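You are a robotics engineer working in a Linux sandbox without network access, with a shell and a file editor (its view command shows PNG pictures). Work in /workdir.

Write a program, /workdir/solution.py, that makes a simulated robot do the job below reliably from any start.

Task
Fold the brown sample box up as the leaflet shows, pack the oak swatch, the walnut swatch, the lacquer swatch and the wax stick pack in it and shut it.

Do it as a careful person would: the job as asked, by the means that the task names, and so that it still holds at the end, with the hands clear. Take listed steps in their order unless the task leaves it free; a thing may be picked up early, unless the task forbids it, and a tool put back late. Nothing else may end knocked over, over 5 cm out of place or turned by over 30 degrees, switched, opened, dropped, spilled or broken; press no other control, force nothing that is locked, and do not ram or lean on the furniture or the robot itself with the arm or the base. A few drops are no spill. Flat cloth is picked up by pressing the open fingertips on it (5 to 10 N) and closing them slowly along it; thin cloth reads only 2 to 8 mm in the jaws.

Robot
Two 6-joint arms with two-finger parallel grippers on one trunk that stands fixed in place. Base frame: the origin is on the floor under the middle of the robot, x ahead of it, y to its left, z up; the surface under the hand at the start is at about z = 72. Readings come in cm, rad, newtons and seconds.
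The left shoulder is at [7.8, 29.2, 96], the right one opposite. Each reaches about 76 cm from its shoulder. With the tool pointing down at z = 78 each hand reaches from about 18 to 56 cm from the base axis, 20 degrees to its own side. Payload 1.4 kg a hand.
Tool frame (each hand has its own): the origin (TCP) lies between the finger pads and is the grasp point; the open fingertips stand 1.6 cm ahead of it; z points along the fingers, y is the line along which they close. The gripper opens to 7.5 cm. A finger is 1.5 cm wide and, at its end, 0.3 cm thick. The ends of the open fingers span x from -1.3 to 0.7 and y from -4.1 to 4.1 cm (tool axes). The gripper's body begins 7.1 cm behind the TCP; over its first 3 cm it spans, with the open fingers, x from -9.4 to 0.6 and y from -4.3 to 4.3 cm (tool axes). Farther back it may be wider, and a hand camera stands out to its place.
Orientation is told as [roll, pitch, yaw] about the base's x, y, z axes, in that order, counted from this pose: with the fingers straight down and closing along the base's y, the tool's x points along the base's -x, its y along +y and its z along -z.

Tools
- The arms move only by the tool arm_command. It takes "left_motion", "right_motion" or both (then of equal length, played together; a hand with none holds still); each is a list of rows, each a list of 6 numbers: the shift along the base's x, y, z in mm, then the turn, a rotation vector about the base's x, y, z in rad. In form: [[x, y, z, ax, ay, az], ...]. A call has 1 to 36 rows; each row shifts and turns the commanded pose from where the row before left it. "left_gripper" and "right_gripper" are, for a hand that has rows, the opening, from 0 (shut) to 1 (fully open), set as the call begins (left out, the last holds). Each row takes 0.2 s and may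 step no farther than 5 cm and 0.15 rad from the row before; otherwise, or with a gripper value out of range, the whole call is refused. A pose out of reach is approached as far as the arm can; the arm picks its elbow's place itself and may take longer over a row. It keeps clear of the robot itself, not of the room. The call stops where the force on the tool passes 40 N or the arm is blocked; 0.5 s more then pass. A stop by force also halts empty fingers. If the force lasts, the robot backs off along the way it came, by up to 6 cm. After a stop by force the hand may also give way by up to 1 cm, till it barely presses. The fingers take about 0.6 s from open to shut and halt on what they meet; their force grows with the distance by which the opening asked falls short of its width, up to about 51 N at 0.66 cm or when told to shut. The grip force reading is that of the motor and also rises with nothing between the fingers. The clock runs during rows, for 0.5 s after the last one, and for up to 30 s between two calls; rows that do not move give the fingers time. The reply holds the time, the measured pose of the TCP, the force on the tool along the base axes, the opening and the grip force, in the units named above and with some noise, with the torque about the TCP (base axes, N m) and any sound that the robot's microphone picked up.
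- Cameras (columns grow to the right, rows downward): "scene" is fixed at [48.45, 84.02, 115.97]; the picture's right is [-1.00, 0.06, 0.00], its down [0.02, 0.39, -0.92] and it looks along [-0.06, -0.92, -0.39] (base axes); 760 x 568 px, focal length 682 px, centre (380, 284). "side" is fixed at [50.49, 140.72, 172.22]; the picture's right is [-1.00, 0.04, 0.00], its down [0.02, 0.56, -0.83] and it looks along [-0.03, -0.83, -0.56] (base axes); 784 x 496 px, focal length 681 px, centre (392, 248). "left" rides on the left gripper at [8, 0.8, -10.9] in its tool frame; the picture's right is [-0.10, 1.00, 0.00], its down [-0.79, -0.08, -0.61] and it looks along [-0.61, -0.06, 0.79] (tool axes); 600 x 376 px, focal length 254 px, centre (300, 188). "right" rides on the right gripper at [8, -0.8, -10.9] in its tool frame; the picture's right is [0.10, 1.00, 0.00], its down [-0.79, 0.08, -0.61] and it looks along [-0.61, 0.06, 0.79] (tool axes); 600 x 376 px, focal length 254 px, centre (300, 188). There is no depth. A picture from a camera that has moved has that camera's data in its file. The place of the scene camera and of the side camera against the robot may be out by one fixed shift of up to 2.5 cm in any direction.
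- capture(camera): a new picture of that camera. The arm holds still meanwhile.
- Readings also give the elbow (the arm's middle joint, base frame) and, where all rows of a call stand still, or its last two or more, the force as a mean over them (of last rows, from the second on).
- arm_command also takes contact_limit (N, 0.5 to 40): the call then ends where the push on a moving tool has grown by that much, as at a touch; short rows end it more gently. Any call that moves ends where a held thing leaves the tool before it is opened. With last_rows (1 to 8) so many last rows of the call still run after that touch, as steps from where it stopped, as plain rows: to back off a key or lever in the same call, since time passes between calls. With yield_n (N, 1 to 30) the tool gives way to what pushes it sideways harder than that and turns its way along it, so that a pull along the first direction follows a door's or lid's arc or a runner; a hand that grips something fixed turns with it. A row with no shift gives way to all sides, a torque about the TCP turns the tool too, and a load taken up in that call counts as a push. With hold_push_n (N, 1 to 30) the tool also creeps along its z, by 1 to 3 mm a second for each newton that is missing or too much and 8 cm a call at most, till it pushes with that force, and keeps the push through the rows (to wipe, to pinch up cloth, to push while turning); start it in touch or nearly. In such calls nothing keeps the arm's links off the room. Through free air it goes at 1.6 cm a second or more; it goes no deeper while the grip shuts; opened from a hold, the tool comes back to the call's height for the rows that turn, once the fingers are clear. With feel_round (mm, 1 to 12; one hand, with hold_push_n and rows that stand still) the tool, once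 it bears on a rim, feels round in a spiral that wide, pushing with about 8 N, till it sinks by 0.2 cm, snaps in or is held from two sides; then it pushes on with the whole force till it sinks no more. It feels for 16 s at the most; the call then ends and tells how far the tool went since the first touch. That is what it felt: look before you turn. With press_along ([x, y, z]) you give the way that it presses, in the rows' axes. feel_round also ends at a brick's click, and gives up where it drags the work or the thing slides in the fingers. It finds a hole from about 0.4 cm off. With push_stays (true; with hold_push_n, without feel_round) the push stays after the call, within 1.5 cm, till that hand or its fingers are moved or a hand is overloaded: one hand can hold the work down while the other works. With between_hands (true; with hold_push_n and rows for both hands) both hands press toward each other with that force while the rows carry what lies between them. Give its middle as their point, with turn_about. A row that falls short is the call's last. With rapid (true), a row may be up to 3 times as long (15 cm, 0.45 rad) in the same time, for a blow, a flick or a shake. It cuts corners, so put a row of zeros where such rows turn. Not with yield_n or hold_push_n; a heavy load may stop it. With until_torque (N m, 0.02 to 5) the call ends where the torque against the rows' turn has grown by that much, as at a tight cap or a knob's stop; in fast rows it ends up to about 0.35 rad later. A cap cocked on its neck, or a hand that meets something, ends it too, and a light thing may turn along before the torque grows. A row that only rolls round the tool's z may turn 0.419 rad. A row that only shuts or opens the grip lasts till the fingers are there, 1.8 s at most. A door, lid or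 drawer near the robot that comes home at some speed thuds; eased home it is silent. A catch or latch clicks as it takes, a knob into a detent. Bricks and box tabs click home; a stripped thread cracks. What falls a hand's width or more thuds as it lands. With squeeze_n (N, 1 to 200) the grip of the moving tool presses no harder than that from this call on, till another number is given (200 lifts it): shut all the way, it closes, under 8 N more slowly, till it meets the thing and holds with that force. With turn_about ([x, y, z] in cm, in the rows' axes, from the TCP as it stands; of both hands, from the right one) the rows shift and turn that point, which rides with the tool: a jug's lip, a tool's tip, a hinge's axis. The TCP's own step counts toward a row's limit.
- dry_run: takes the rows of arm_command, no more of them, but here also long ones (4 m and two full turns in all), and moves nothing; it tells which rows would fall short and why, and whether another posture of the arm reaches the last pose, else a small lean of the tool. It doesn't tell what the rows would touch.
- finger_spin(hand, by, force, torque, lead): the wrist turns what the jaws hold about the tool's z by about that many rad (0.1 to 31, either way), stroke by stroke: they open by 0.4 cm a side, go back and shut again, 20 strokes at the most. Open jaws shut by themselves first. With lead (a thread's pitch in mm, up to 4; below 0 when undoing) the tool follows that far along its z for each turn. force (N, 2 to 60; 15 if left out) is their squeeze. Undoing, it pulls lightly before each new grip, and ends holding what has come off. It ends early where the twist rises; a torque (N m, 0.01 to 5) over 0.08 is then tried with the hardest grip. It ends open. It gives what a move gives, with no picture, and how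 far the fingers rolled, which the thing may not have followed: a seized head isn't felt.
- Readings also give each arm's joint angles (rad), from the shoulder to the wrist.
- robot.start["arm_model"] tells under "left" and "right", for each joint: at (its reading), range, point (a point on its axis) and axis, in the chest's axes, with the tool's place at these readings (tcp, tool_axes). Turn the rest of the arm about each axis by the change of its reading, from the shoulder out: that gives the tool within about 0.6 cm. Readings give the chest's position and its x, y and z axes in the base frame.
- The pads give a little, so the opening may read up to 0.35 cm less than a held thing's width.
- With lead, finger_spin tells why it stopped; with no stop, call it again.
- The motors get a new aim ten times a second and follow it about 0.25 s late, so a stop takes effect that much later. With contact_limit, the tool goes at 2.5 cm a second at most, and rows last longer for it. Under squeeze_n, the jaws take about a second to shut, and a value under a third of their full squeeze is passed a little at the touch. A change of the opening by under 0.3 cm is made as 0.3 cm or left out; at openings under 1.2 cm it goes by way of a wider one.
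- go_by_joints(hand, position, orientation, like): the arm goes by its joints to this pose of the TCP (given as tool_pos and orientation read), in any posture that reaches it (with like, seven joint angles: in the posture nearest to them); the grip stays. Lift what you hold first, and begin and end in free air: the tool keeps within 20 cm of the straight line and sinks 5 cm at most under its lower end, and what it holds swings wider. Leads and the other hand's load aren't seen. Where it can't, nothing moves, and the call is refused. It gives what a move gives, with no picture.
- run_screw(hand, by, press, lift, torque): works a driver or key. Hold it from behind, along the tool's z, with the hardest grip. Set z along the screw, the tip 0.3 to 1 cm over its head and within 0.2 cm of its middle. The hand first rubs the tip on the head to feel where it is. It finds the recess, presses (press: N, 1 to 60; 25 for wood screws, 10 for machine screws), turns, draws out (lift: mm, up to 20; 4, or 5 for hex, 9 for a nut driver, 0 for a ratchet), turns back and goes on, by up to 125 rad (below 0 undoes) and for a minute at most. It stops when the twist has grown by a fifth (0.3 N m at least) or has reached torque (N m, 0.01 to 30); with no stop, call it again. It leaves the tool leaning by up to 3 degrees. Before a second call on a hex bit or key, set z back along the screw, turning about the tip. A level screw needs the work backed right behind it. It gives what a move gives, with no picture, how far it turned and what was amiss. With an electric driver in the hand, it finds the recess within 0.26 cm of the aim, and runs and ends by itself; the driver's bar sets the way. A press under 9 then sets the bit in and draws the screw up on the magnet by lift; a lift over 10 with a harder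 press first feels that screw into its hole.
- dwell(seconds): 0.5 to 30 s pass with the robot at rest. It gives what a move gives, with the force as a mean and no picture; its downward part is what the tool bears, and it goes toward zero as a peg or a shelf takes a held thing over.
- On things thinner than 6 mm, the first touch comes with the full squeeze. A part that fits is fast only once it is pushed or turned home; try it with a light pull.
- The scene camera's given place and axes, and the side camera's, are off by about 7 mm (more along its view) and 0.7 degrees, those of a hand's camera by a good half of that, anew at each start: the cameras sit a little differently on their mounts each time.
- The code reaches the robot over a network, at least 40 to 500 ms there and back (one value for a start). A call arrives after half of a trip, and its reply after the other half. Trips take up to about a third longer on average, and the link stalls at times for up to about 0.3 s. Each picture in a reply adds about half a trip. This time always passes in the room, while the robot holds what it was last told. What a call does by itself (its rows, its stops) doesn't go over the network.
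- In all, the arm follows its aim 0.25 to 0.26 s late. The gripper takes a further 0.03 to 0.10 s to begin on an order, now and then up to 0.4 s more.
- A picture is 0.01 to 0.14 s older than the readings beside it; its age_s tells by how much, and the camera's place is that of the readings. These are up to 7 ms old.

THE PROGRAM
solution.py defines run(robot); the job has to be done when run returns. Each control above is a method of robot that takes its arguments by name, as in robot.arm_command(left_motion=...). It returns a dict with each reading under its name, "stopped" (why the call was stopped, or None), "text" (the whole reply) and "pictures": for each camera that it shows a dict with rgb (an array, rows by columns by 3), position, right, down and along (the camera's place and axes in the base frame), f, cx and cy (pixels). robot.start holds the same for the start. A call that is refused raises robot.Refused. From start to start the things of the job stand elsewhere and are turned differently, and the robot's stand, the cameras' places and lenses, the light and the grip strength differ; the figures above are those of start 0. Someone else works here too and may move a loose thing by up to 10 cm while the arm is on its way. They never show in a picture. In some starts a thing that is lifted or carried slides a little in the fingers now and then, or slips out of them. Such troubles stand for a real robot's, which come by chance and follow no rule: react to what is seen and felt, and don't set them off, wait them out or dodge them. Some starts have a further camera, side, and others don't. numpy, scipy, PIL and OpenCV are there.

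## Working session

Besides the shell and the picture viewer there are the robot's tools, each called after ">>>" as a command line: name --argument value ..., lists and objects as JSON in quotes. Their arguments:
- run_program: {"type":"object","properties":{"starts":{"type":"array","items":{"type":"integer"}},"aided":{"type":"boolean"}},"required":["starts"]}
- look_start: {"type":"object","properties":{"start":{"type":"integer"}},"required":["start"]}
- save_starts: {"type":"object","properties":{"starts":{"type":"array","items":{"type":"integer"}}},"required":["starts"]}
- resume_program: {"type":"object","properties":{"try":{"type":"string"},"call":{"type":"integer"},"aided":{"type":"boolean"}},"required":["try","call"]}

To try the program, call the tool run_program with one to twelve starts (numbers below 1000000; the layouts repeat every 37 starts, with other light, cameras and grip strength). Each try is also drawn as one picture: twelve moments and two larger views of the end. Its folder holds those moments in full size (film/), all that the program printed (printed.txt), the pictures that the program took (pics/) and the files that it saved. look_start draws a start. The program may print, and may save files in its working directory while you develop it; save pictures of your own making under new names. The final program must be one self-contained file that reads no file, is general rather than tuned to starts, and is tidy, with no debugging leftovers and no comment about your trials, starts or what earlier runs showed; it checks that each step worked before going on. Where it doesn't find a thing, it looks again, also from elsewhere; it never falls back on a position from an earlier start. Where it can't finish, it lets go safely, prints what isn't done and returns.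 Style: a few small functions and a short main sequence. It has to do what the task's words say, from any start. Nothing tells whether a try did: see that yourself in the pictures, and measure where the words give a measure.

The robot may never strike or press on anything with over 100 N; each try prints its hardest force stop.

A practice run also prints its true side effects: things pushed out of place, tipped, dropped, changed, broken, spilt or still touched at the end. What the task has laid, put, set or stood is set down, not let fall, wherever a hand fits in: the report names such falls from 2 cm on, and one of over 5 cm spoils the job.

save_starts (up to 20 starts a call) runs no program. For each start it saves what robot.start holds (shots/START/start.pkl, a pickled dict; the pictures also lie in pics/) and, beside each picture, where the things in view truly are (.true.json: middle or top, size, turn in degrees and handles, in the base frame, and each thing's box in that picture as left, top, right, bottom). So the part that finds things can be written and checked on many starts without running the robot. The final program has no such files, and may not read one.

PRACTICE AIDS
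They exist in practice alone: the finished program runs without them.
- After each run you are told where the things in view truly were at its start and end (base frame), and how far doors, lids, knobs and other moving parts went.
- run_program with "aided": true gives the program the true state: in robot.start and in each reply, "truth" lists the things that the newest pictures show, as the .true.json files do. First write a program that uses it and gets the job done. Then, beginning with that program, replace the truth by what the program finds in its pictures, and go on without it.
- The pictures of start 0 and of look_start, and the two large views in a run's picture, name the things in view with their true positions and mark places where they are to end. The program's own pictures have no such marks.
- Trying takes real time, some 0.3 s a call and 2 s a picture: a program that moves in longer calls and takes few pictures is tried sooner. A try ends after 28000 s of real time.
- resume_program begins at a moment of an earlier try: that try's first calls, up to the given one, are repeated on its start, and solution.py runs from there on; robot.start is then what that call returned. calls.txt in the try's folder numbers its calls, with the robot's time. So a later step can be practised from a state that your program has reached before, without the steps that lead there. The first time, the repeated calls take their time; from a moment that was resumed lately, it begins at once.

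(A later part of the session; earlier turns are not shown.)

>>> run_program --starts '[2,10,21]' --aided true

```text
start 2: the program ran to its end; ended at 106 s after 66 calls; force stops 0; side effects: none; picture: runs/042_start2/film.png
truly, at the start (base frame, cm): brown sample box middle [41.5, -23.7, 72.1], turned -161.0 degrees; oak swatch middle [59.1, -11.3, 72.9], turned -165.0 degrees; brown sample box inside top [41.5, -23.9, 72.3], turned -161.0 degrees; walnut swatch middle [51.6, 2.6, 72.9], turned -120.0 degrees; lacquer swatch middle [53.7, 14.9, 72.9], turned -144.0 degrees; wax stick pack middle [69.0, 4.1, 72.9], turned -138.0 degrees; brown sample box front wall middle [38.3, -14.3, 72.1], turned to -0.0 degrees (shut 90.0, open 0.0); brown sample box right front ear middle [27.8, -17.6, 72.1], turned to -0.0 degrees (shut 90.0, open 0.0); brown sample box right side middle [31.1, -27.3, 72.1], turned to 0.0 degrees (shut 90.0, open 0.0); brown sample box wall top middle [37.4, -11.7, 72.1], turned to -0.0 degrees (shut 90.0, open 0.0); brown sample box inner wall middle [36.5, -9.2, 72.1], turned to 0.0 degrees (shut 90.0, open 0.0); brown sample box right back ear middle [34.3, -36.7, 72.1], turned to 0.0 degrees (shut 90.0, open 0.0); brown sample box left front ear middle [48.6, -10.5, 72.1], turned to -0.0 degrees (shut 90.0, open 0.0); brown sample box back wall middle [44.7, -33.2, 72.1], turned to -0.0 degrees (shut 90.0, open 0.0); brown sample box left side middle [51.9, -20.2, 72.1], turned to 0.0 degrees (shut 90.0, open 0.0); brown sample box left back ear middle [55.1, -29.6, 72.1], turned to 0.0 degrees (shut 90.0, open 0.0)
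truly, at the end (base frame, cm): brown sample box middle [40.1, -24.6, 72.2], turned -159.0 degrees; oak swatch middle [59.1, -11.3, 72.9], turned -165.0 degrees; brown sample box inside top [40.1, -24.7, 72.3], turned -159.0 degrees; walnut swatch middle [51.6, 2.6, 72.9], turned -120.0 degrees; lacquer swatch middle [53.7, 14.9, 72.9], turned -144.0 degrees; wax stick pack middle [69.0, 4.1, 72.9], turned -138.0 degrees; brown sample box left side middle [50.3, -20.7, 72.9], turned to 19.6 degrees (shut 90.0, open 0.0); brown sample box left back ear middle [53.7, -30.1, 72.9], turned to 0.1 degrees (shut 90.0, open 0.0); brown sample box left front ear middle [46.6, -11.2, 72.9], turned to 0.1 degrees (shut 90.0, open 0.0); brown sample box back wall middle [43.6, -34.0, 72.2], turned to -0.0 degrees (shut 90.0, open 0.0); brown sample box front wall middle [36.5, -15.2, 72.2], turned to 0.1 degrees (shut 90.0, open 0.0); brown sample box left lid wing middle [56.4, -39.6, 72.2], turned to 0.1 degrees (shut 90.0, open 0.0); brown sample box wall top middle [35.6, -12.7, 72.2], turned to -0.0 degrees (shut 90.0, open 0.0); brown sample box inner wall middle [34.8, -10.5, 73.4], turned to 32.7 degrees (shut 90.0, open 0.0); brown sample box lid middle [47.0, -42.9, 72.2], turned to -0.0 degrees (shut 90.0, open 0.0); brown sample box right side middle [29.9, -28.4, 73.1], turned to 23.1 degrees (shut 90.0, open 0.0)
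truly, parts that move: brown sample box front wall turns from 90 (shut) to 0 (open) degrees: -0 at the start, -0.1 to 0.2 on the way, 0.1 at the end; brown sample box right front ear turns from 90 (shut) to 0 (open) degrees: -0 at the start, -0 to 0.1 on the way, 0.1 at the end; brown sample box right side turns from 90 (shut) to 0 (open) degrees: 0 at the start, 0 to 50.5 on the way, 23.1 at the end; brown sample box wall top turns from 90 (shut) to 0 (open) degrees: -0 at the start, -0.1 to 8.1 on the way, -0 at the end; brown sample box inner wall turns from 90 (shut) to 0 (open) degrees: 0 at the start, 0 to 62.8 on the way, 32.7 at the end; brown sample box right back ear turns from 90 (shut) to 0 (open) degrees: 0 at the start, 0 to 0 on the way, 0 at the end; brown sample box left front ear turns from 90 (shut) to 0 (open) degrees: -0 at the start, -0 to 0.1 on the way, 0.1 at the end; brown sample box back wall turns from 90 (shut) to 0 (open) degrees: -0 at the start, -0 to 0.1 on the way, -0 at the end

start 10: the program ran to its end; ended at 85 s after 56 calls; force stops 0; side effects: none; picture: runs/042_start10/film.png
truly, at the start (base frame, cm): brown sample box middle [38.7, -21.9, 72.1], turned -141.0 degrees; oak swatch middle [48.2, 4.2, 72.9], turned 25.0 degrees; brown sample box inside top [38.9, -22.1, 72.3], turned -141.0 degrees; walnut swatch middle [63.5, 20.0, 72.9], turned 147.0 degrees; lacquer swatch middle [56.4, 10.2, 72.9], turned -109.0 degrees; wax stick pack middle [66.4, 11.2, 72.9], turned 49.0 degrees; brown sample box front wall middle [32.5, -14.1, 72.1], turned to -0.0 degrees (shut 90.0, open 0.0); brown sample box right side middle [30.1, -28.8, 72.1], turned to 0.0 degrees (shut 90.0, open 0.0); brown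 sample box wall top middle [30.8, -12.0, 72.1], turned to -0.0 degrees (shut 90.0, open 0.0); brown sample box right front ear middle [23.8, -20.8, 72.1], turned to -0.0 degrees (shut 90.0, open 0.0); brown sample box inner wall middle [29.2, -9.9, 72.1], turned to 0.0 degrees (shut 90.0, open 0.0); brown sample box back wall middle [45.0, -29.8, 72.1], turned to -0.0 degrees (shut 90.0, open 0.0); brown sample box left side middle [47.3, -15.1, 72.1], turned to 0.0 degrees (shut 90.0, open 0.0); brown sample box left front ear middle [40.9, -7.1, 72.1], turned to -0.0 degrees (shut 90.0, open 0.0); brown sample box right back ear middle [36.4, -36.6, 72.1], turned to 0.0 degrees (shut 90.0, open 0.0); brown sample box left back ear middle [53.6, -22.8, 72.1], turned to 0.0 degrees (shut 90.0, open 0.0)
truly, at the end (base frame, cm): brown sample box middle [38.6, -24.5, 72.2], turned -139.0 degrees; oak swatch middle [48.2, 4.2, 72.9], turned 25.0 degrees; brown sample box inside top [38.7, -24.7, 72.3], turned -139.0 degrees; walnut swatch middle [63.5, 20.0, 72.9], turned 147.0 degrees; lacquer swatch middle [56.4, 10.2, 72.9], turned -109.0 degrees; wax stick pack middle [66.4, 11.2, 72.9], turned 49.0 degrees; brown sample box left side middle [46.8, -17.4, 72.7], turned to 14.4 degrees (shut 90.0, open 0.0); brown sample box left back ear middle [53.3, -24.9, 72.7], turned to 0.1 degrees (shut 90.0, open 0.0); brown sample box left front ear middle [40.1, -9.6, 72.7], turned to 0.3 degrees (shut 90.0, open 0.0); brown sample box back wall middle [45.1, -32.1, 72.2], turned to -0.0 degrees (shut 90.0, open 0.0); brown sample box front wall middle [32.0, -16.9, 72.2], turned to 0.1 degrees (shut 90.0, open 0.0); brown sample box left lid wing middle [59.1, -33.0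, 72.2], turned to 0.0 degrees (shut 90.0, open 0.0); brown sample box wall top middle [30.2, -14.9, 72.2], turned to -0.1 degrees (shut 90.0, open 0.0); brown sample box inner wall middle [28.7, -13.1, 73.2], turned to 25.5 degrees (shut 90.0, open 0.0); brown sample box lid middle [51.4, -39.3, 72.2], turned to -0.0 degrees (shut 90.0, open 0.0); brown sample box right side middle [30.4, -31.6, 73.0], turned to 21.7 degrees (shut 90.0, open 0.0)
truly, parts that move: brown sample box front wall turns from 90 (shut) to 0 (open) degrees: -0 at the start, -0.3 to 0.3 on the way, 0.1 at the end; brown sample box right side turns from 90 (shut) to 0 (open) degrees: 0 at the start, 0 to 27.7 on the way, 21.7 at the end; brown sample box wall top turns from 90 (shut) to 0 (open) degrees: -0 at the start, -0.4 to 4.7 on the way, -0.1 at the end; brown sample box right front ear turns from 90 (shut) to 0 (open) degrees: -0 at the start, -0 to -0 on the way, 0 at the end; brown sample box inner wall turns from 90 (shut) to 0 (open) degrees: 0 at the start, -0.1 to 58.2 on the way, 25.5 at the end; brown sample box back wall turns from 90 (shut) to 0 (open) degrees: -0 at the start, -0 to 0.1 on the way, -0 at the end; brown sample box left side turns from 90 (shut) to 0 (open) degrees: 0 at the start, 0 to 15.3 on the way, 14.4 at the end; brown sample box left front ear turns from 90 (shut) to 0 (open) degrees: -0 at the start, -0 to 0.3 on the way, 0.3 at the end

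start 21: the program ran to its end; ended at 54 s after 35 calls; force stops 0; side effects: none; picture: runs/042_start21/film.png
truly, at the start (base frame, cm): brown sample box middle [30.1, -9.6, 72.1], turned -147.0 degrees; oak swatch middle [44.0, 15.5, 72.9], turned 46.0 degrees; brown sample box inside top [30.1, -9.8, 72.3], turned -147.0 degrees; walnut swatch middle [55.6, -6.4, 72.9], turned 57.0 degrees; lacquer swatch middle [59.4, 15.0, 72.9], turned -126.0 degrees; wax stick pack middle [50.7, 10.9, 72.9], turned 6.0 degrees; brown sample box back wall middle [35.5, -18.0, 72.1], turned to -0.0 degrees (shut 90.0, open 0.0); brown sample box left back ear middle [44.7, -12.0, 72.1], turned to 0.0 degrees (shut 90.0, open 0.0); brown sample box lid middle [40.6, -26.0, 72.1], turned to 0.0 degrees (shut 90.0, open 0.0); brown sample box left side middle [39.3, -3.7, 72.1], turned to 0.0 degrees (shut 90.0, open 0.0); brown sample box right back ear middle [26.2, -23.9, 72.1], turned to 0.0 degrees (shut 90.0, open 0.0); brown sample box left front ear middle [33.8, 5.0, 72.1], turned to -0.0 degrees (shut 90.0, open 0.0); brown sample box left lid wing middle [49.2, -20.9, 72.1], turned to 0.0 degrees (shut 90.0, open 0.0); brown sample box right side middle [20.8, -15.6, 72.1], turned to 0.0 degrees (shut 90.0, open 0.0); brown sample box right lid wing middle [32.4, -31.7, 72.1], turned to 0.0 degrees (shut 90.0, open 0.0); brown sample box front wall middle [24.6, -1.2, 72.1], turned to -0.0 degrees (shut 90.0, open 0.0)
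truly, at the end (base frame, cm): brown sample box middle [26.4, -11.6, 72.2], turned -144.0 degrees; oak swatch middle [44.0, 15.5, 72.9], turned 46.0 degrees; brown sample box inside top [26.5, -11.7, 72.3], turned -144.0 degrees; walnut swatch middle [55.6, -6.4, 72.9], turned 57.0 degrees; lacquer swatch middle [59.4, 15.0, 72.9], turned -126.0 degrees; wax stick pack middle [50.7, 10.9, 72.9], turned 6.0 degrees; brown sample box left side middle [35.3, -5.2, 72.8], turned to 16.1 degrees (shut 90.0, open 0.0); brown sample box left back ear middle [41.1, -13.4, 72.8], turned to 0.0 degrees (shut 90.0, open 0.0); brown sample box left front ear middle [29.3, 3.1, 72.8], turned to 0.0 degrees (shut 90.0, open 0.0); brown sample box back wall middle [32.3, -19.7, 72.2], turned to 0.0 degrees (shut 90.0, open 0.0); brown sample box left lid wing middle [46.1, -21.9, 72.2], turned to 0.1 degrees (shut 90.0, open 0.0); brown sample box front wall middle [20.6, -3.4, 72.2], turned to 0.1 degrees (shut 90.0, open 0.0); brown sample box wall top middle [19.0, -1.2, 72.2], turned to -0.0 degrees (shut 90.0, open 0.0); brown sample box lid middle [37.8, -27.5, 72.2], turned to -0.0 degrees (shut 90.0, open 0.0); brown sample box inner wall middle [17.5, 0.9, 72.2], turned to -0.0 degrees (shut 90.0, open 0.0); brown sample box right side middle [17.5, -18.0, 72.2], turned to 0.0 degrees (shut 90.0, open 0.0)
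truly, parts that move: brown sample box back wall turns from 90 (shut) to 0 (open) degrees: -0 at the start, -0.1 to -0 on the way, 0 at the end; brown sample box left back ear turns from 90 (shut) to 0 (open) degrees: 0 at the start, 0 to 0 on the way, 0 at the end; brown sample box lid turns from 90 (shut) to 0 (open) degrees: 0 at the start, -0.1 to 0 on the way, -0 at the end; brown sample box left side turns from 90 (shut) to 0 (open) degrees: 0 at the start, 0 to 16.1 on the way, 16.1 at the end; brown sample box right back ear turns from 90 (shut) to 0 (open) degrees: 0 at the start, 0 to 0 on the way, -0 at the end; brown sample box left front ear turns from 90 (shut) to 0 (open) degrees: -0 at the start, -0 to -0 on the way, 0 at the end; brown sample box left lid wing turns from 90 (shut) to 0 (open) degrees: 0 at the start, 0 to 0.1 on the way, 0.1 at the end; brown sample box right side turns from 90 (shut) to 0 (open) degrees: 0 at the start, 0 to 0 on the way, 0 at the end
```

```bash
cd /workdir; for d in $(ls -dt runs/* | head -3); do echo $d; grep -v trim $d/log.txt | sed -E 's/off \[[^]]*\] \[[^]]*\]//; s/\[[0-9]+,[0-9]+\]//' | awk '/^look/{k++; if(k%2==0)print; next}1'; done
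```

```text
runs/042_start2
--- pinch inner right 4.7 1
  shut 8 r tip [4.7,-15.1,-0.2] w 6.58 g 18 F [1,2,28]  boxerr [0.2,0.1] -0.5
  rolled 9 r tip [4.7,-13.8,1.5] w 5.31 g 8 F [0,-4,26] inner=50 boxerr [0.2,0.1] -0.5
look 12 r   boxerr [0.1,0.4] -0.7 inner 18/18
--- pinch inner right 4.7 1
  shut 18 r tip [4.7,-14.8,-0.2] w 6.38 g 17 F [1,3,30] inner=18 boxerr [0.2,0.2] -0.8
  rolled 19 r tip [4.7,-13.4,1.1] w 4.15 g 16 F [-3,-3,25] inner=63 boxerr [0.1,1.1] 0.2
look 22 r   boxerr [0.1,0.5] -0.4 inner 32/33
--- pinch tuck right 3 1
  shut 31 r tip [2.8,27.7,-0.4] w 6.67 g 18 F [1,-2,25]  boxerr [-0.3,0.2] -0.5
  rolled 32 r tip [2.7,26.3,1.3] w 4.78 g 5 F [-2,4,14] tuck=59 boxerr [-0.3,0.0] -0.5
look 35 r   boxerr [-0.3,-0.2] 0.1 tuck 29/28
--- pinch sideR right 2 -1
  shut 41 r tip [11.3,1.8,-0.5] w 6.44 g 17 F [0,0,28]  boxerr [0.3,0.1] 0.1
  rolled 42 r tip [9.8,2.0,1.5] w 5.05 g 7 F [1,0,26] sideR=50 boxerr [0.1,0.0] 0.1
look 45 r   boxerr [-0.2,-0.1] -0.8 sideR 24/23
--- pinch sideL right 2 1
  shut 51 r tip [-10.4,1.8,-0.4] w 6.0 g 17 F [-1,-1,29]  boxerr [-0.3,0.0] -0.6
STOP 52 stopped in row 13 (right hand): the arm was blocked (hand on something outside); the commanded pose is now the measured one
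  rolled 52 r tip [-9.4,1.8,1.8] w 2.0 g 0 F [1,0,1] sideL=9 boxerr [0.2,-0.0] 0.4
look 55 r   boxerr [0.1,0.2] -0.4 sideL 12/9
--- pinch sideL right 2 1
  shut 62 r tip [-11.1,1.7,-0.4] w 4.55 g 14 F [3,-1,28] sideL=8 boxerr [-0.1,0.1] -0.5
STOP 63 stopped in row 13 (right hand): the arm was blocked (hand on something outside); the commanded pose is now the measured one
  rolled 63 r tip [-10.5,2.0,2.5] w 3.31 g 0 F [0,0,-1] sideL=20 boxerr [0.6,0.2] -0.5
look 66 r   boxerr [0.2,0.0] -0.1 sideL 21/20
END sideR=23 inner=33 sideL=20 tuck=28
runs/042_start10
--- pinch inner right -4.7 1
  shut 9 r tip [-4.6,-15.0,-0.2] w 6.6 g 21 F [0,1,28]  boxerr [0.4,-0.0] -0.6
  rolled 10 r tip [-4.5,-14.2,1.3] w 4.63 g 9 F [0,-4,23] inner=44 boxerr [0.5,0.2] -0.6
look 13 r   boxerr [0.3,0.2] -0.4 inner 13/14
--- pinch inner right -4.7 1
  shut 19 r tip [-4.6,-14.9,-0.4] w 6.43 g 18 F [0,1,28] inner=14 boxerr [0.2,-0.1] -0.4
  rolled 20 r tip [-4.4,-14.1,1.0] w 4.27 g 9 F [0,-3,28] inner=59 boxerr [0.2,0.4] -0.4
look 23 r   boxerr [0.3,0.3] -0.6 inner 25/26
--- pinch sideR right 2 -1
  shut 29 r tip [10.9,1.8,-0.3] w 6.58 g 20 F [-1,-2,28]  boxerr [0.2,0.1] -0.3
  rolled 30 r tip [9.4,1.8,1.3] w 4.54 g 0 F [2,0,28] sideR=28 boxerr [-0.3,0.1] -0.3
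look 33 r   boxerr [-0.2,0.1] -1.4 sideR 23/22
--- pinch sideL right 2 1
  shut 41 r tip [-10.2,1.5,-0.4] w 6.48 g 20 F [3,0,30]  boxerr [-0.1,0.1] -1.5
STOP 42 stopped in row 13 (right hand): the arm was blocked (hand on something outside); the commanded pose is now the measured one
  rolled 42 r tip [-8.3,1.8,1.6] w 0.26 g 0 F [0,-1,0] sideL=6 boxerr [-0.1,0.1] -1.5
look 45 r   boxerr [0.1,0.3] -0.7 sideL 8/6
--- pinch sideL right 2 1
  shut 52 r tip [-11.0,1.4,-0.4] w 4.8 g 20 F [-1,0,27] sideL=6 boxerr [-0.3,0.1] -1.6
STOP 53 stopped in row 13 (right hand): the arm was blocked (hand on something outside); the commanded pose is now the measured one
  rolled 53 r tip [-10.4,1.8,2.4] w 2.98 g 0 F [1,-1,0] sideL=15 boxerr [0.5,0.4] 0.4
look 56 r   boxerr [0.2,0.1] -1.0 sideL 17/14
END sideR=22 inner=25 sideL=14
runs/042_start21
--- pinch tuck right 0 1
  shut 10 r tip [-0.2,27.8,0.2] w 6.44 g 18 F [0,-1,30]  boxerr [-0.2,0.4] -0.2
  rolled 11 r tip [-0.4,27.5,1.5] w 4.14 g 9 F [2,9,24] tuck=52 boxerr [-0.2,0.2] -0.2
look 14 r   boxerr [-0.4,-0.1] -0.6 tuck 27/27
--- pinch sideL right 2 1
  shut 21 r tip [-10.7,1.6,-0.1] w 5.83 g 20 F [1,-2,30]  boxerr [-0.5,-0.6] -0.7
  rolled 22 r tip [-7.3,1.8,-0.3] w 1.67 g 0 F [-2,0,9] sideL=7 boxerr [0.8,-0.6] -0.7
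look 25 r   boxerr [-0.1,-0.7] -0.8 sideL 9/7
--- pinch sideL right 2 1
  shut 31 r tip [-10.3,1.7,-0.2] w 6.16 g 18 F [3,1,31] sideL=7 boxerr [-0.2,-0.6] -0.8
  rolled 32 r tip [-6.6,1.5,-0.3] w 1.88 g 0 F [0,0,12] sideL=16 boxerr [2.5,-0.7] 2.2
look 35 r   boxerr [2.5,1.3] 5.3 sideL 23/16
END sideL=16 tuck=27
```

```bash
cd /workdir && ls && ls src dev runs | head -120 && wc -l src/*
```

```text
__pycache__
dev
pics
runs
shots
solution.py
src
start0
dev:
common.py
dbg.py
e1.py
e10.py
e11.py
e2.py
e3.py
e4.py
e5.py
e6.py
e7.py
e8.py
e9.py
fake.py
feas.py
go
hooks.py
kin.py
lag.py
last
lib0.py
lib1.py
lib2.py
log
looks.py
map.py
map2.py
mk
mk2
mont.py
outl.py
pin.py
top.py
top2.py
x1.py
x2.py
x3.py
x4.py
x5.py
x6.py
x7.py

runs:
003_start0
004_start0
005_start18
006_start34
007_start34
008_start34
009_start34
010_start34
011_start34
012_start34
013_start34
014_start34
015_start34
016_start34
017_start34
018_start34
019_start17
020_start17
021_start34
022_start22
023_start22
024_start3
025_start3
026_start3
027_start17
028_start17
029_start17
030_start17
031_start17
032_start17
033_start17
034_start17
035_start17
036_start17
037_start17
038_start17
039_start17
040_start21
040_start5
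041_start10
041_start2
041_start21
042_start10
042_start2
042_start21

src:
a_base.py
b_model.py
c_view.py
d_kin.py
e_cell.py
f_fold.py
   68 src/a_base.py
  155 src/b_model.py
  142 src/c_view.py
  113 src/d_kin.py
  198 src/e_cell.py
  365 src/f_fold.py
 1041 total
```

```bash
cd /workdir && cat src/a_base.py src/b_model.py src/c_view.py
```

```text
from contextlib import suppress
from functools import lru_cache, partial
from itertools import product

import cv2
import numpy as np
from scipy.ndimage import map_coordinates
from scipy.spatial.distance import cdist
from scipy.spatial.transform import Rotation

HANDS = ("left", "right")
DOWN = np.diag([-1.0, 1.0, -1.0])
X, Y, Z = np.eye(3)
TIP = 1.6
CARD = 0.3


def vec(*values):
    return np.array(values, float)


def unit(v):
    return v / np.maximum(np.linalg.norm(v, axis=-1, keepdims=True), 1e-9)


def rot(v):
    angle = float(np.sqrt(v[0] ** 2 + v[1] ** 2 + v[2] ** 2))
    if angle < 1e-12:
        return np.eye(3)
    k = np.array([[0, -v[2], v[1]], [v[2], 0, -v[0]], [-v[1], v[0], 0]]) / angle
    return np.eye(3) + np.sin(angle) * k + (1 - np.cos(angle)) * k @ k


def rotvec(matrix):
    return Rotation.from_matrix(matrix).as_rotvec()


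def turn_z(degrees):
    return rot([0, 0, np.radians(degrees)])


def heading(degrees):
    return vec(np.cos(np.radians(degrees)), np.sin(np.radians(degrees)), 0)


def wrap(degrees, period=360):
    return (degrees + period / 2) % period - period / 2


def tool_axes(back, camera):
    """The tool's axes when its body lies toward `back` of the fingertips and its camera toward `camera`."""
    z = -unit(back)
    x = unit(camera - (camera @ z) * z)
    return np.array([x, np.cross(z, x), z]).T


def leaning(toward, degrees):
    return np.cos(np.radians(degrees)) * Z + np.sin(np.radians(degrees)) * toward


class Failed(Exception):
    """A step did not work."""


class Slipped(Failed):
    """What the fingers held has left them."""


# ---- The box: panels in the flat blank's frame (cm; x to its right, y to the lid) ----

def mirrored(half):
    return half + [(-x, y) for x, y in half[::-1]]


def make_panels():
    """name: (parent, point on the hinge, outward direction, outline)."""
    panels = {
        "floor": (None, (0, 0), (0, 1), mirrored([(8.65, -7.66), (8.65, 7.66)])),
        "front": ("floor", (0, -7.66), (0, -1), mirrored([(8.75, -12.36), (8.75, -7.66)])),
        "top": ("front", (0, -12.36), (0, -1), mirrored([(8.35, -13.04), (8.35, -12.36)])),
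        "inner": ("top", (0, -13.04), (0, -1), mirrored([
            (3.0, -17.55), (3.15, -17.85), (6.3, -17.85), (6.45, -17.55), (8.02, -17.55), (8.35, -13.04)])),
        "back": ("floor", (0, 7.66), (0, 1), mirrored([(8.5, 7.66), (8.5, 12.38)])),
        "lid": ("back", (0, 12.38), (0, 1), mirrored([(8.15, 12.38), (8.15, 26.65)])),
        "tuck": ("lid", (0, 26.65), (0, 1), mirrored([(7.75, 26.65), (6.55, 30.6)]))}
    for tag, s in (("R", 1), ("L", -1)):
        for name, parent, point, out, outline in (
                ("side", "floor", (8.65, 0), (1, 0), [(8.65, -7.33), (13.35, -7.33), (13.35, 7.33), (8.65, 7.33)]),
                ("fear", "side" + tag, (11, -7.33), (0, -1),
                 [(8.95, -13.3), (12.05, -13.3), (13.17, -11.4), (13.17, -7.33), (8.95, -7.33)]),
                ("bear", "side" + tag, (11, 7.33), (0, 1),
                 [(8.95, 7.33), (13.17, 7.33), (13.17, 10.85), (12.05, 12.75), (8.95, 12.75)]),
                ("wing", "lid", (8.15, 19.5), (1, 0),
                 [(8.15, 13.0), (9.15, 13.3), (10.1, 14.05), (11.1, 15.35), (12.08, 17.05), (12.08, 24.5), (8.15, 25.95)])):
            panels[name + tag] = (parent, (s * point[0], point[1]), (s * out[0], out[1]),
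                                  [(s * x, y) for x, y in outline][::s])
    return {name: (parent, vec(*point, CARD / 2), vec(*out, 0), np.array(outline, float))
            for name, (parent, point, out, outline) in panels.items()}


PANELS = make_panels()
NAMES = list(PANELS)
HINGES = [name for name in NAMES[1:] if name != "top"]
SLOTS = [np.array([(s * 2.9, -7.28), (s * 2.9, -6.76), (s * 6.6, -6.76), (s * 6.6, -7.28)][::s]) for s in (1, -1)]


def panel_frames(angles):
    """Each panel's turn and shift in the box frame, for hinge angles in degrees.

    The inner wall's angle is shared between the two creases of the wall's top.
    """
    frames = {"floor": (np.eye(3), np.zeros(3))}
    angles = {**angles, "top": angles["inner"] / 2, "inner": angles["inner"] / 2}
    for name in NAMES[1:]:
        parent, point, out, _ = PANELS[name]
        turn, shift = frames[parent]
        fold = rot(vec(out[1], -out[0], 0) * np.radians(angles[name]))
        frames[name] = (turn @ fold, shift + turn @ (point - fold @ point))
    return frames


def inside(outline, points):
    x, y = points[..., 0, None], points[..., 1, None]
    a, b = outline, np.roll(outline, -1, 0)
    rise = np.where(a[:, 1] == b[:, 1], 1e-9, b[:, 1] - a[:, 1])
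    crossed = ((a[:, 1] > y) != (b[:, 1] > y)) & (x < a[:, 0] + (y - a[:, 1]) * (b[:, 0] - a[:, 0]) / rise)
    return crossed.sum(-1) % 2 == 1


def make_rim():
    """Points along all panel edges: panel, place, outward normal, and whether the edge is a cut."""
    rim = []
    loops = [(i, PANELS[name][3]) for i, name in enumerate(NAMES)] + [(0, slot) for slot in SLOTS]
    for index, outline in loops:
        for a, b in zip(outline, np.roll(outline, -1, 0)):
            length = np.linalg.norm(b - a)
            if length < 0.9:
                continue
            normal = vec(b[1] - a[1], a[0] - b[0]) / length
            for t in np.linspace(0.35 / length, 1 - 0.35 / length, int(length * 2)):
                point = a + t * (b - a)
                joined = any(inside(p[3], point + 0.05 * normal) for i, p in enumerate(PANELS.values()) if i != index)
                rim.append((index, *point, CARD / 2, *normal, 0, not joined))
    rim = np.array(rim)
    return rim[:, 0].astype(int), rim[:, 1:4], rim[:, 4:7], rim[:, 7] > 0


RIM_PANEL, RIM_POINT, RIM_NORMAL, RIM_CUT = make_rim()


def make_grid():
    """Points all over each panel."""
    grid = np.mgrid[-13.3:13.4:0.7, -17.8:30.6:0.7, CARD / 2:CARD].reshape(3, -1).T
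    return {name: np.r_[grid[inside(PANELS[name][3], grid)], RIM_POINT[RIM_PANEL == i]] for i, name in enumerate(NAMES)}


GRID = make_grid()


def card_points(angles, without=()):
    frames = panel_frames(angles)
    return np.concatenate([GRID[name] @ frames[name][0].T + frames[name][1] for name in NAMES if name not in without])


def card_depths(frames, eye, points):
    """For each panel, where the rays from the eye through the points meet it (1 is at the point)."""
    depths = np.full((len(NAMES), len(points)), np.inf)
    for i, name in enumerate(NAMES):
        turn, shift = frames[name]
        start, ray = (eye - shift) @ turn, (points - eye) @ turn
        face = CARD if start[2] > CARD / 2 else 0.0
        t = (face - start[2]) / np.where(ray[:, 2] == 0, 1e-9, ray[:, 2])
        spot = start + t[:, None] * ray
        hit = (t > 0) & inside(PANELS[name][3], spot)
        if i == 0:
            hit &= ~(inside(SLOTS[0], spot) | inside(SLOTS[1], spot))
        depths[i, hit] = t[hit]
    return depths


def visible_edges(angles, eye):
    """Places where, seen from the eye, brown card borders on a dark cut edge or on the background.

    Returns the panels, the points, the edges' directions, and directions that lead off the brown.
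    """
    frames = panel_frames(angles)
    turns = np.array([frames[name][0] for name in NAMES])[RIM_PANEL]
    shifts = np.array([frames[name][1] for name in NAMES])[RIM_PANEL]
    middle = np.einsum("nij,nj->ni", turns, RIM_POINT) + shifts
    out = np.einsum("nij,nj->ni", turns, RIM_NORMAL)
    along = np.cross(turns[:, :, 2], out)
    view = unit(eye - middle)
    facing = (view * turns[:, :, 2]).sum(1)
    face = turns[:, :, 2] * np.sign(facing)[:, None]
    across = unit(np.cross(along, view))
    across *= np.sign((across * out).sum(1))[:, None]
    near, far = middle + face * CARD / 2, middle - face * CARD / 2
    reach = np.linalg.norm(eye - middle, axis=1)
    cut_shows = RIM_CUT & (CARD * (view * out).sum(1) / reach > 0.004)
    near = np.where(RIM_CUT[:, None], near, middle + across * CARD / 2)
    outer = np.where(cut_shows[:, None], far, near)
    own = RIM_PANEL[None] == np.arange(len(NAMES))[:, None]
    depths = np.where(own, np.inf, card_depths(frames, eye, near - across * 0.1)).min(0)
    shown = depths > 1 - 0.25 / reach
    behind = np.where(own & (RIM_PANEL > 0), np.inf, card_depths(frames, eye, outer + across * 0.1)).min(0)
    first = shown & (np.abs(facing) > 0.1) & (cut_shows | np.isinf(behind))
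    second = shown & cut_shows & np.isfinite(behind) & (behind > 1)
    return (np.r_[RIM_PANEL[first], RIM_PANEL[second]], np.r_[near[first], far[second]],
            np.r_[along[first], along[second]], np.r_[across[first], -across[second]])


def carried_by(hinge):
    """Which panels turn with a hinge."""
    moved = {hinge}
    for name in NAMES:
        if PANELS[name][0] in moved:
            moved.add(name)
    return np.array([name in moved for name in NAMES])


CARRIED = {hinge: carried_by(hinge) for hinge in HINGES}


# ---- Pictures ----

class View:
    """One picture with its camera; eye and axes are in whatever frame the caller sets."""

    def __init__(self, picture):
        self.rgb = np.asarray(picture["rgb"])
        self.eye = vec(*picture["position"])
        u, _, v = np.linalg.svd(np.array([picture["right"], picture["down"], picture["along"]]).T)
        self.axes = u @ v
        self.f, self.centre = picture["f"], vec(picture["cx"], picture["cy"])
        colour = self.rgb.astype(np.float32)
        self.brown = cv2.GaussianBlur(colour[..., 0] - colour[..., 2], (0, 0), 0.6)
        self.level = max(float(np.percentile(self.brown, 97)), 25.0)
        bright = colour.max(2)
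        dark = (bright < 0.42 * np.percentile(bright, 90)) & (self.brown < 0.22 * self.level)
        thick = cv2.morphologyEx(dark.astype(np.uint8), cv2.MORPH_OPEN, np.ones((9, 9)))
        self.masked = cv2.dilate(thick, np.ones((9, 9)))

    def pixels(self, points):
        local = (points - self.eye) @ self.axes
        return local[..., :2] / np.maximum(local[..., 2:], 0.5) * self.f + self.centre

    def rays(self, pixels):
        flat = (np.asarray(pixels, float) - self.centre) / self.f
        return np.concatenate([flat, np.ones_like(flat[..., :1])], -1) @ self.axes.T

    def on_plane(self, pixels, z):
        rays = self.rays(pixels)
        return self.eye + rays * ((z - self.eye[2]) / rays[..., 2])[..., None]

    def shift(self, step, about):
        turn = rot(step[3:])
        self.eye, self.axes = about + turn @ (self.eye - about) + step[:3], turn @ self.axes


def sample(image, pixels, order=1, outside=0.0):
    return map_coordinates(image, [pixels[..., 1] - 0.5, pixels[..., 0] - 0.5], order=order, cval=outside)


def edge_profiles(view, angles, radius):
    """How strongly brown ends at each offset across each edge that the model predicts."""
    panel, points, along, across = visible_edges(angles, view.eye)
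    at = view.pixels(points)
    tangent = unit(view.pixels(points + 0.05 * along) - at)
    normal = np.c_[tangent[:, 1], -tangent[:, 0]]
    normal *= np.sign(((view.pixels(points + 0.05 * across) - at) * normal).sum(1))[:, None]
    keep = (sample(view.masked, at, 0, 1) == 0) & ((points - view.eye) @ view.axes[:, 2] > 2)
    panel, points, at, normal, tangent = panel[keep], points[keep], at[keep], normal[keep], tangent[keep]
    offsets = np.arange(-radius - 1, radius + 1.01, 0.5)
    line = at[:, None] + offsets[None, :, None] * normal[:, None]
    values = sum(sample(view.brown, line + k * tangent[:, None]) for k in (-1.5, 0, 1.5)) / 3
    drop = (values[:, :-4] - values[:, 4:]) / view.level
    drop *= sample(view.masked, line[:, 2:-2], 0, 1) == 0
    return panel, points, at, normal, offsets[2:-2], np.clip(drop, 0, None)


def match_edges(view, angles, radius):
    panel, points, at, normal, offsets, drop = edge_profiles(view, angles, radius)
    score = np.minimum(drop, 0.3 + 0.3 * drop) * (1 - 0.5 * (offsets / (radius + 0.5)) ** 2)
    best = score.argmax(1)
    near = np.abs(offsets[None] - offsets[best][:, None]) <= 1.0
    weights = near * drop ** 2 + 1e-9 * near
    return panel, points, at, normal, (weights * offsets).sum(1) / weights.sum(1), drop[np.arange(len(best)), best] > 0.1


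def fit_view(view, angles, about, spread, free, radii, unsure=()):
    """Move the view (about a point) and the free hinges until the model's edges lie on the picture's.

    spread: how far the view may be off (three in cm, three in degrees); free: the same for hinges.
    The panels that hang on the unsure hinges are left out.
    """
    prior = 1 / np.r_[spread[:3], np.radians(spread[3:]), np.radians(list(free.values()))] ** 2
    total = np.zeros(len(prior))
    for radius in radii:
        panel, points, at, normal, offset, found = match_edges(view, angles, radius)
        for name in unsure:
            found &= ~CARRIED[name][panel]
        if found.sum() < 8:
            break
        frames = panel_frames(angles)
        motions = [np.broadcast_to(-axis, points.shape) for axis in np.eye(3)]
        motions += [-np.cross(axis, points - about - total[:3]) for axis in np.eye(3)]
        for name in free:
            turn, shift = frames[name]
            _, point, out, _ = PANELS[name]
            motions.append(np.cross(turn @ vec(out[1], -out[0], 0), points - turn @ point - shift) * CARRIED[name][panel, None])
        jacobian = np.stack([((view.pixels(points + 1e-4 * m) - at) * normal).sum(1) * 1e4 for m in motions], 1)
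        step, noise = np.zeros(len(prior)), max(radius / 4, 0.8)
        for scale in (3, 2, 1.5, 1, 1, 1):
            weight = found / (1 + ((offset - jacobian @ step) / (scale * noise)) ** 2) / (2 * noise) ** 2
            step = np.linalg.solve(jacobian.T @ (jacobian * weight[:, None]) + np.diag(prior),
                                   jacobian.T @ (weight * offset) - prior * total)
        view.shift(step[:6], about + total[:3])
        for name, change in zip(free, step[6:]):
            angles[name] += np.degrees(change)
        total += step
    panel, _, _, _, offset, found = match_edges(view, angles, 4)
    good = found & (np.abs(offset) < 1.6)
    return {name: (int(good[panel == i].sum()), int((panel == i).sum())) for i, name in enumerate(NAMES)}


def scan_hinge(view, angles, hinges, spread):
    """Set hinges that bend together to the angle, near the expected one, that the picture bears out best."""
    def support(change):
        trial = {**angles, **{name: angles[name] + change for name in hinges}}
        panel, _, _, _, _, drop = edge_profiles(view, trial, 3)
        seen = np.minimum(drop[CARRIED[hinges[0]][panel]].max(1, initial=0), 0.3) / 0.3
        return (seen - 0.4).sum() - (change / spread) ** 2

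    change = max(np.linspace(-2 * spread, 2 * spread, 25), key=support)
    for name in hinges:
        angles[name] += change


def finger_tips(pictures):
    """Pixels of the two open fingertips, from pictures with different backgrounds."""
    bright = np.max([np.asarray(p["rgb"]).max(2) for p in pictures], 0).astype(np.float32)
    tips = []
    for column, lean in ((230, -1), (370, 1)):
        patch = cv2.resize(bright[130:220, column - 45:column + 45], None, fx=4, fy=4, interpolation=cv2.INTER_LINEAR)
        seed = (330, 180 + lean * 60)
        finger = np.median(patch[seed[0] - 10:seed[0] + 10, seed[1] - 10:seed[1] + 10])
        dark = (patch < 0.55 * finger + 0.45 * np.percentile(patch[:200], 50)).astype(np.uint8)
        _, labels = cv2.connectedComponents(cv2.morphologyEx(dark, cv2.MORPH_OPEN, cv2.getStructuringElement(cv2.MORPH_ELLIPSE, (15, 15))))
        rows, columns = np.nonzero(labels == labels[seed])
        top = rows.min()
        tips.append((column - 45 + (columns[rows < top + 10].mean() + 0.5) / 4, 130 + top / 4))
    return np.array(tips)


def camera_mount(pictures, tool):
    """The hand camera's place and axes in the tool frame, set so that it sees the fingertips where they are."""
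    view = View(pictures[0])
    view.eye, view.axes = (view.eye - tool[0]) @ tool[1], tool[1].T @ view.axes
    rays = unit(view.rays(finger_tips(pictures)))
    across = [np.eye(3) - np.outer(ray, ray) for ray in rays]
    tips = [vec(0.5, -3.97, TIP), vec(0.5, 3.97, TIP)]
    eye = np.linalg.solve(sum(across), sum(a @ tip for a, tip in zip(across, tips)))
    return (eye if np.linalg.norm(eye - view.eye) < 1.8 else view.eye), view.axes
```

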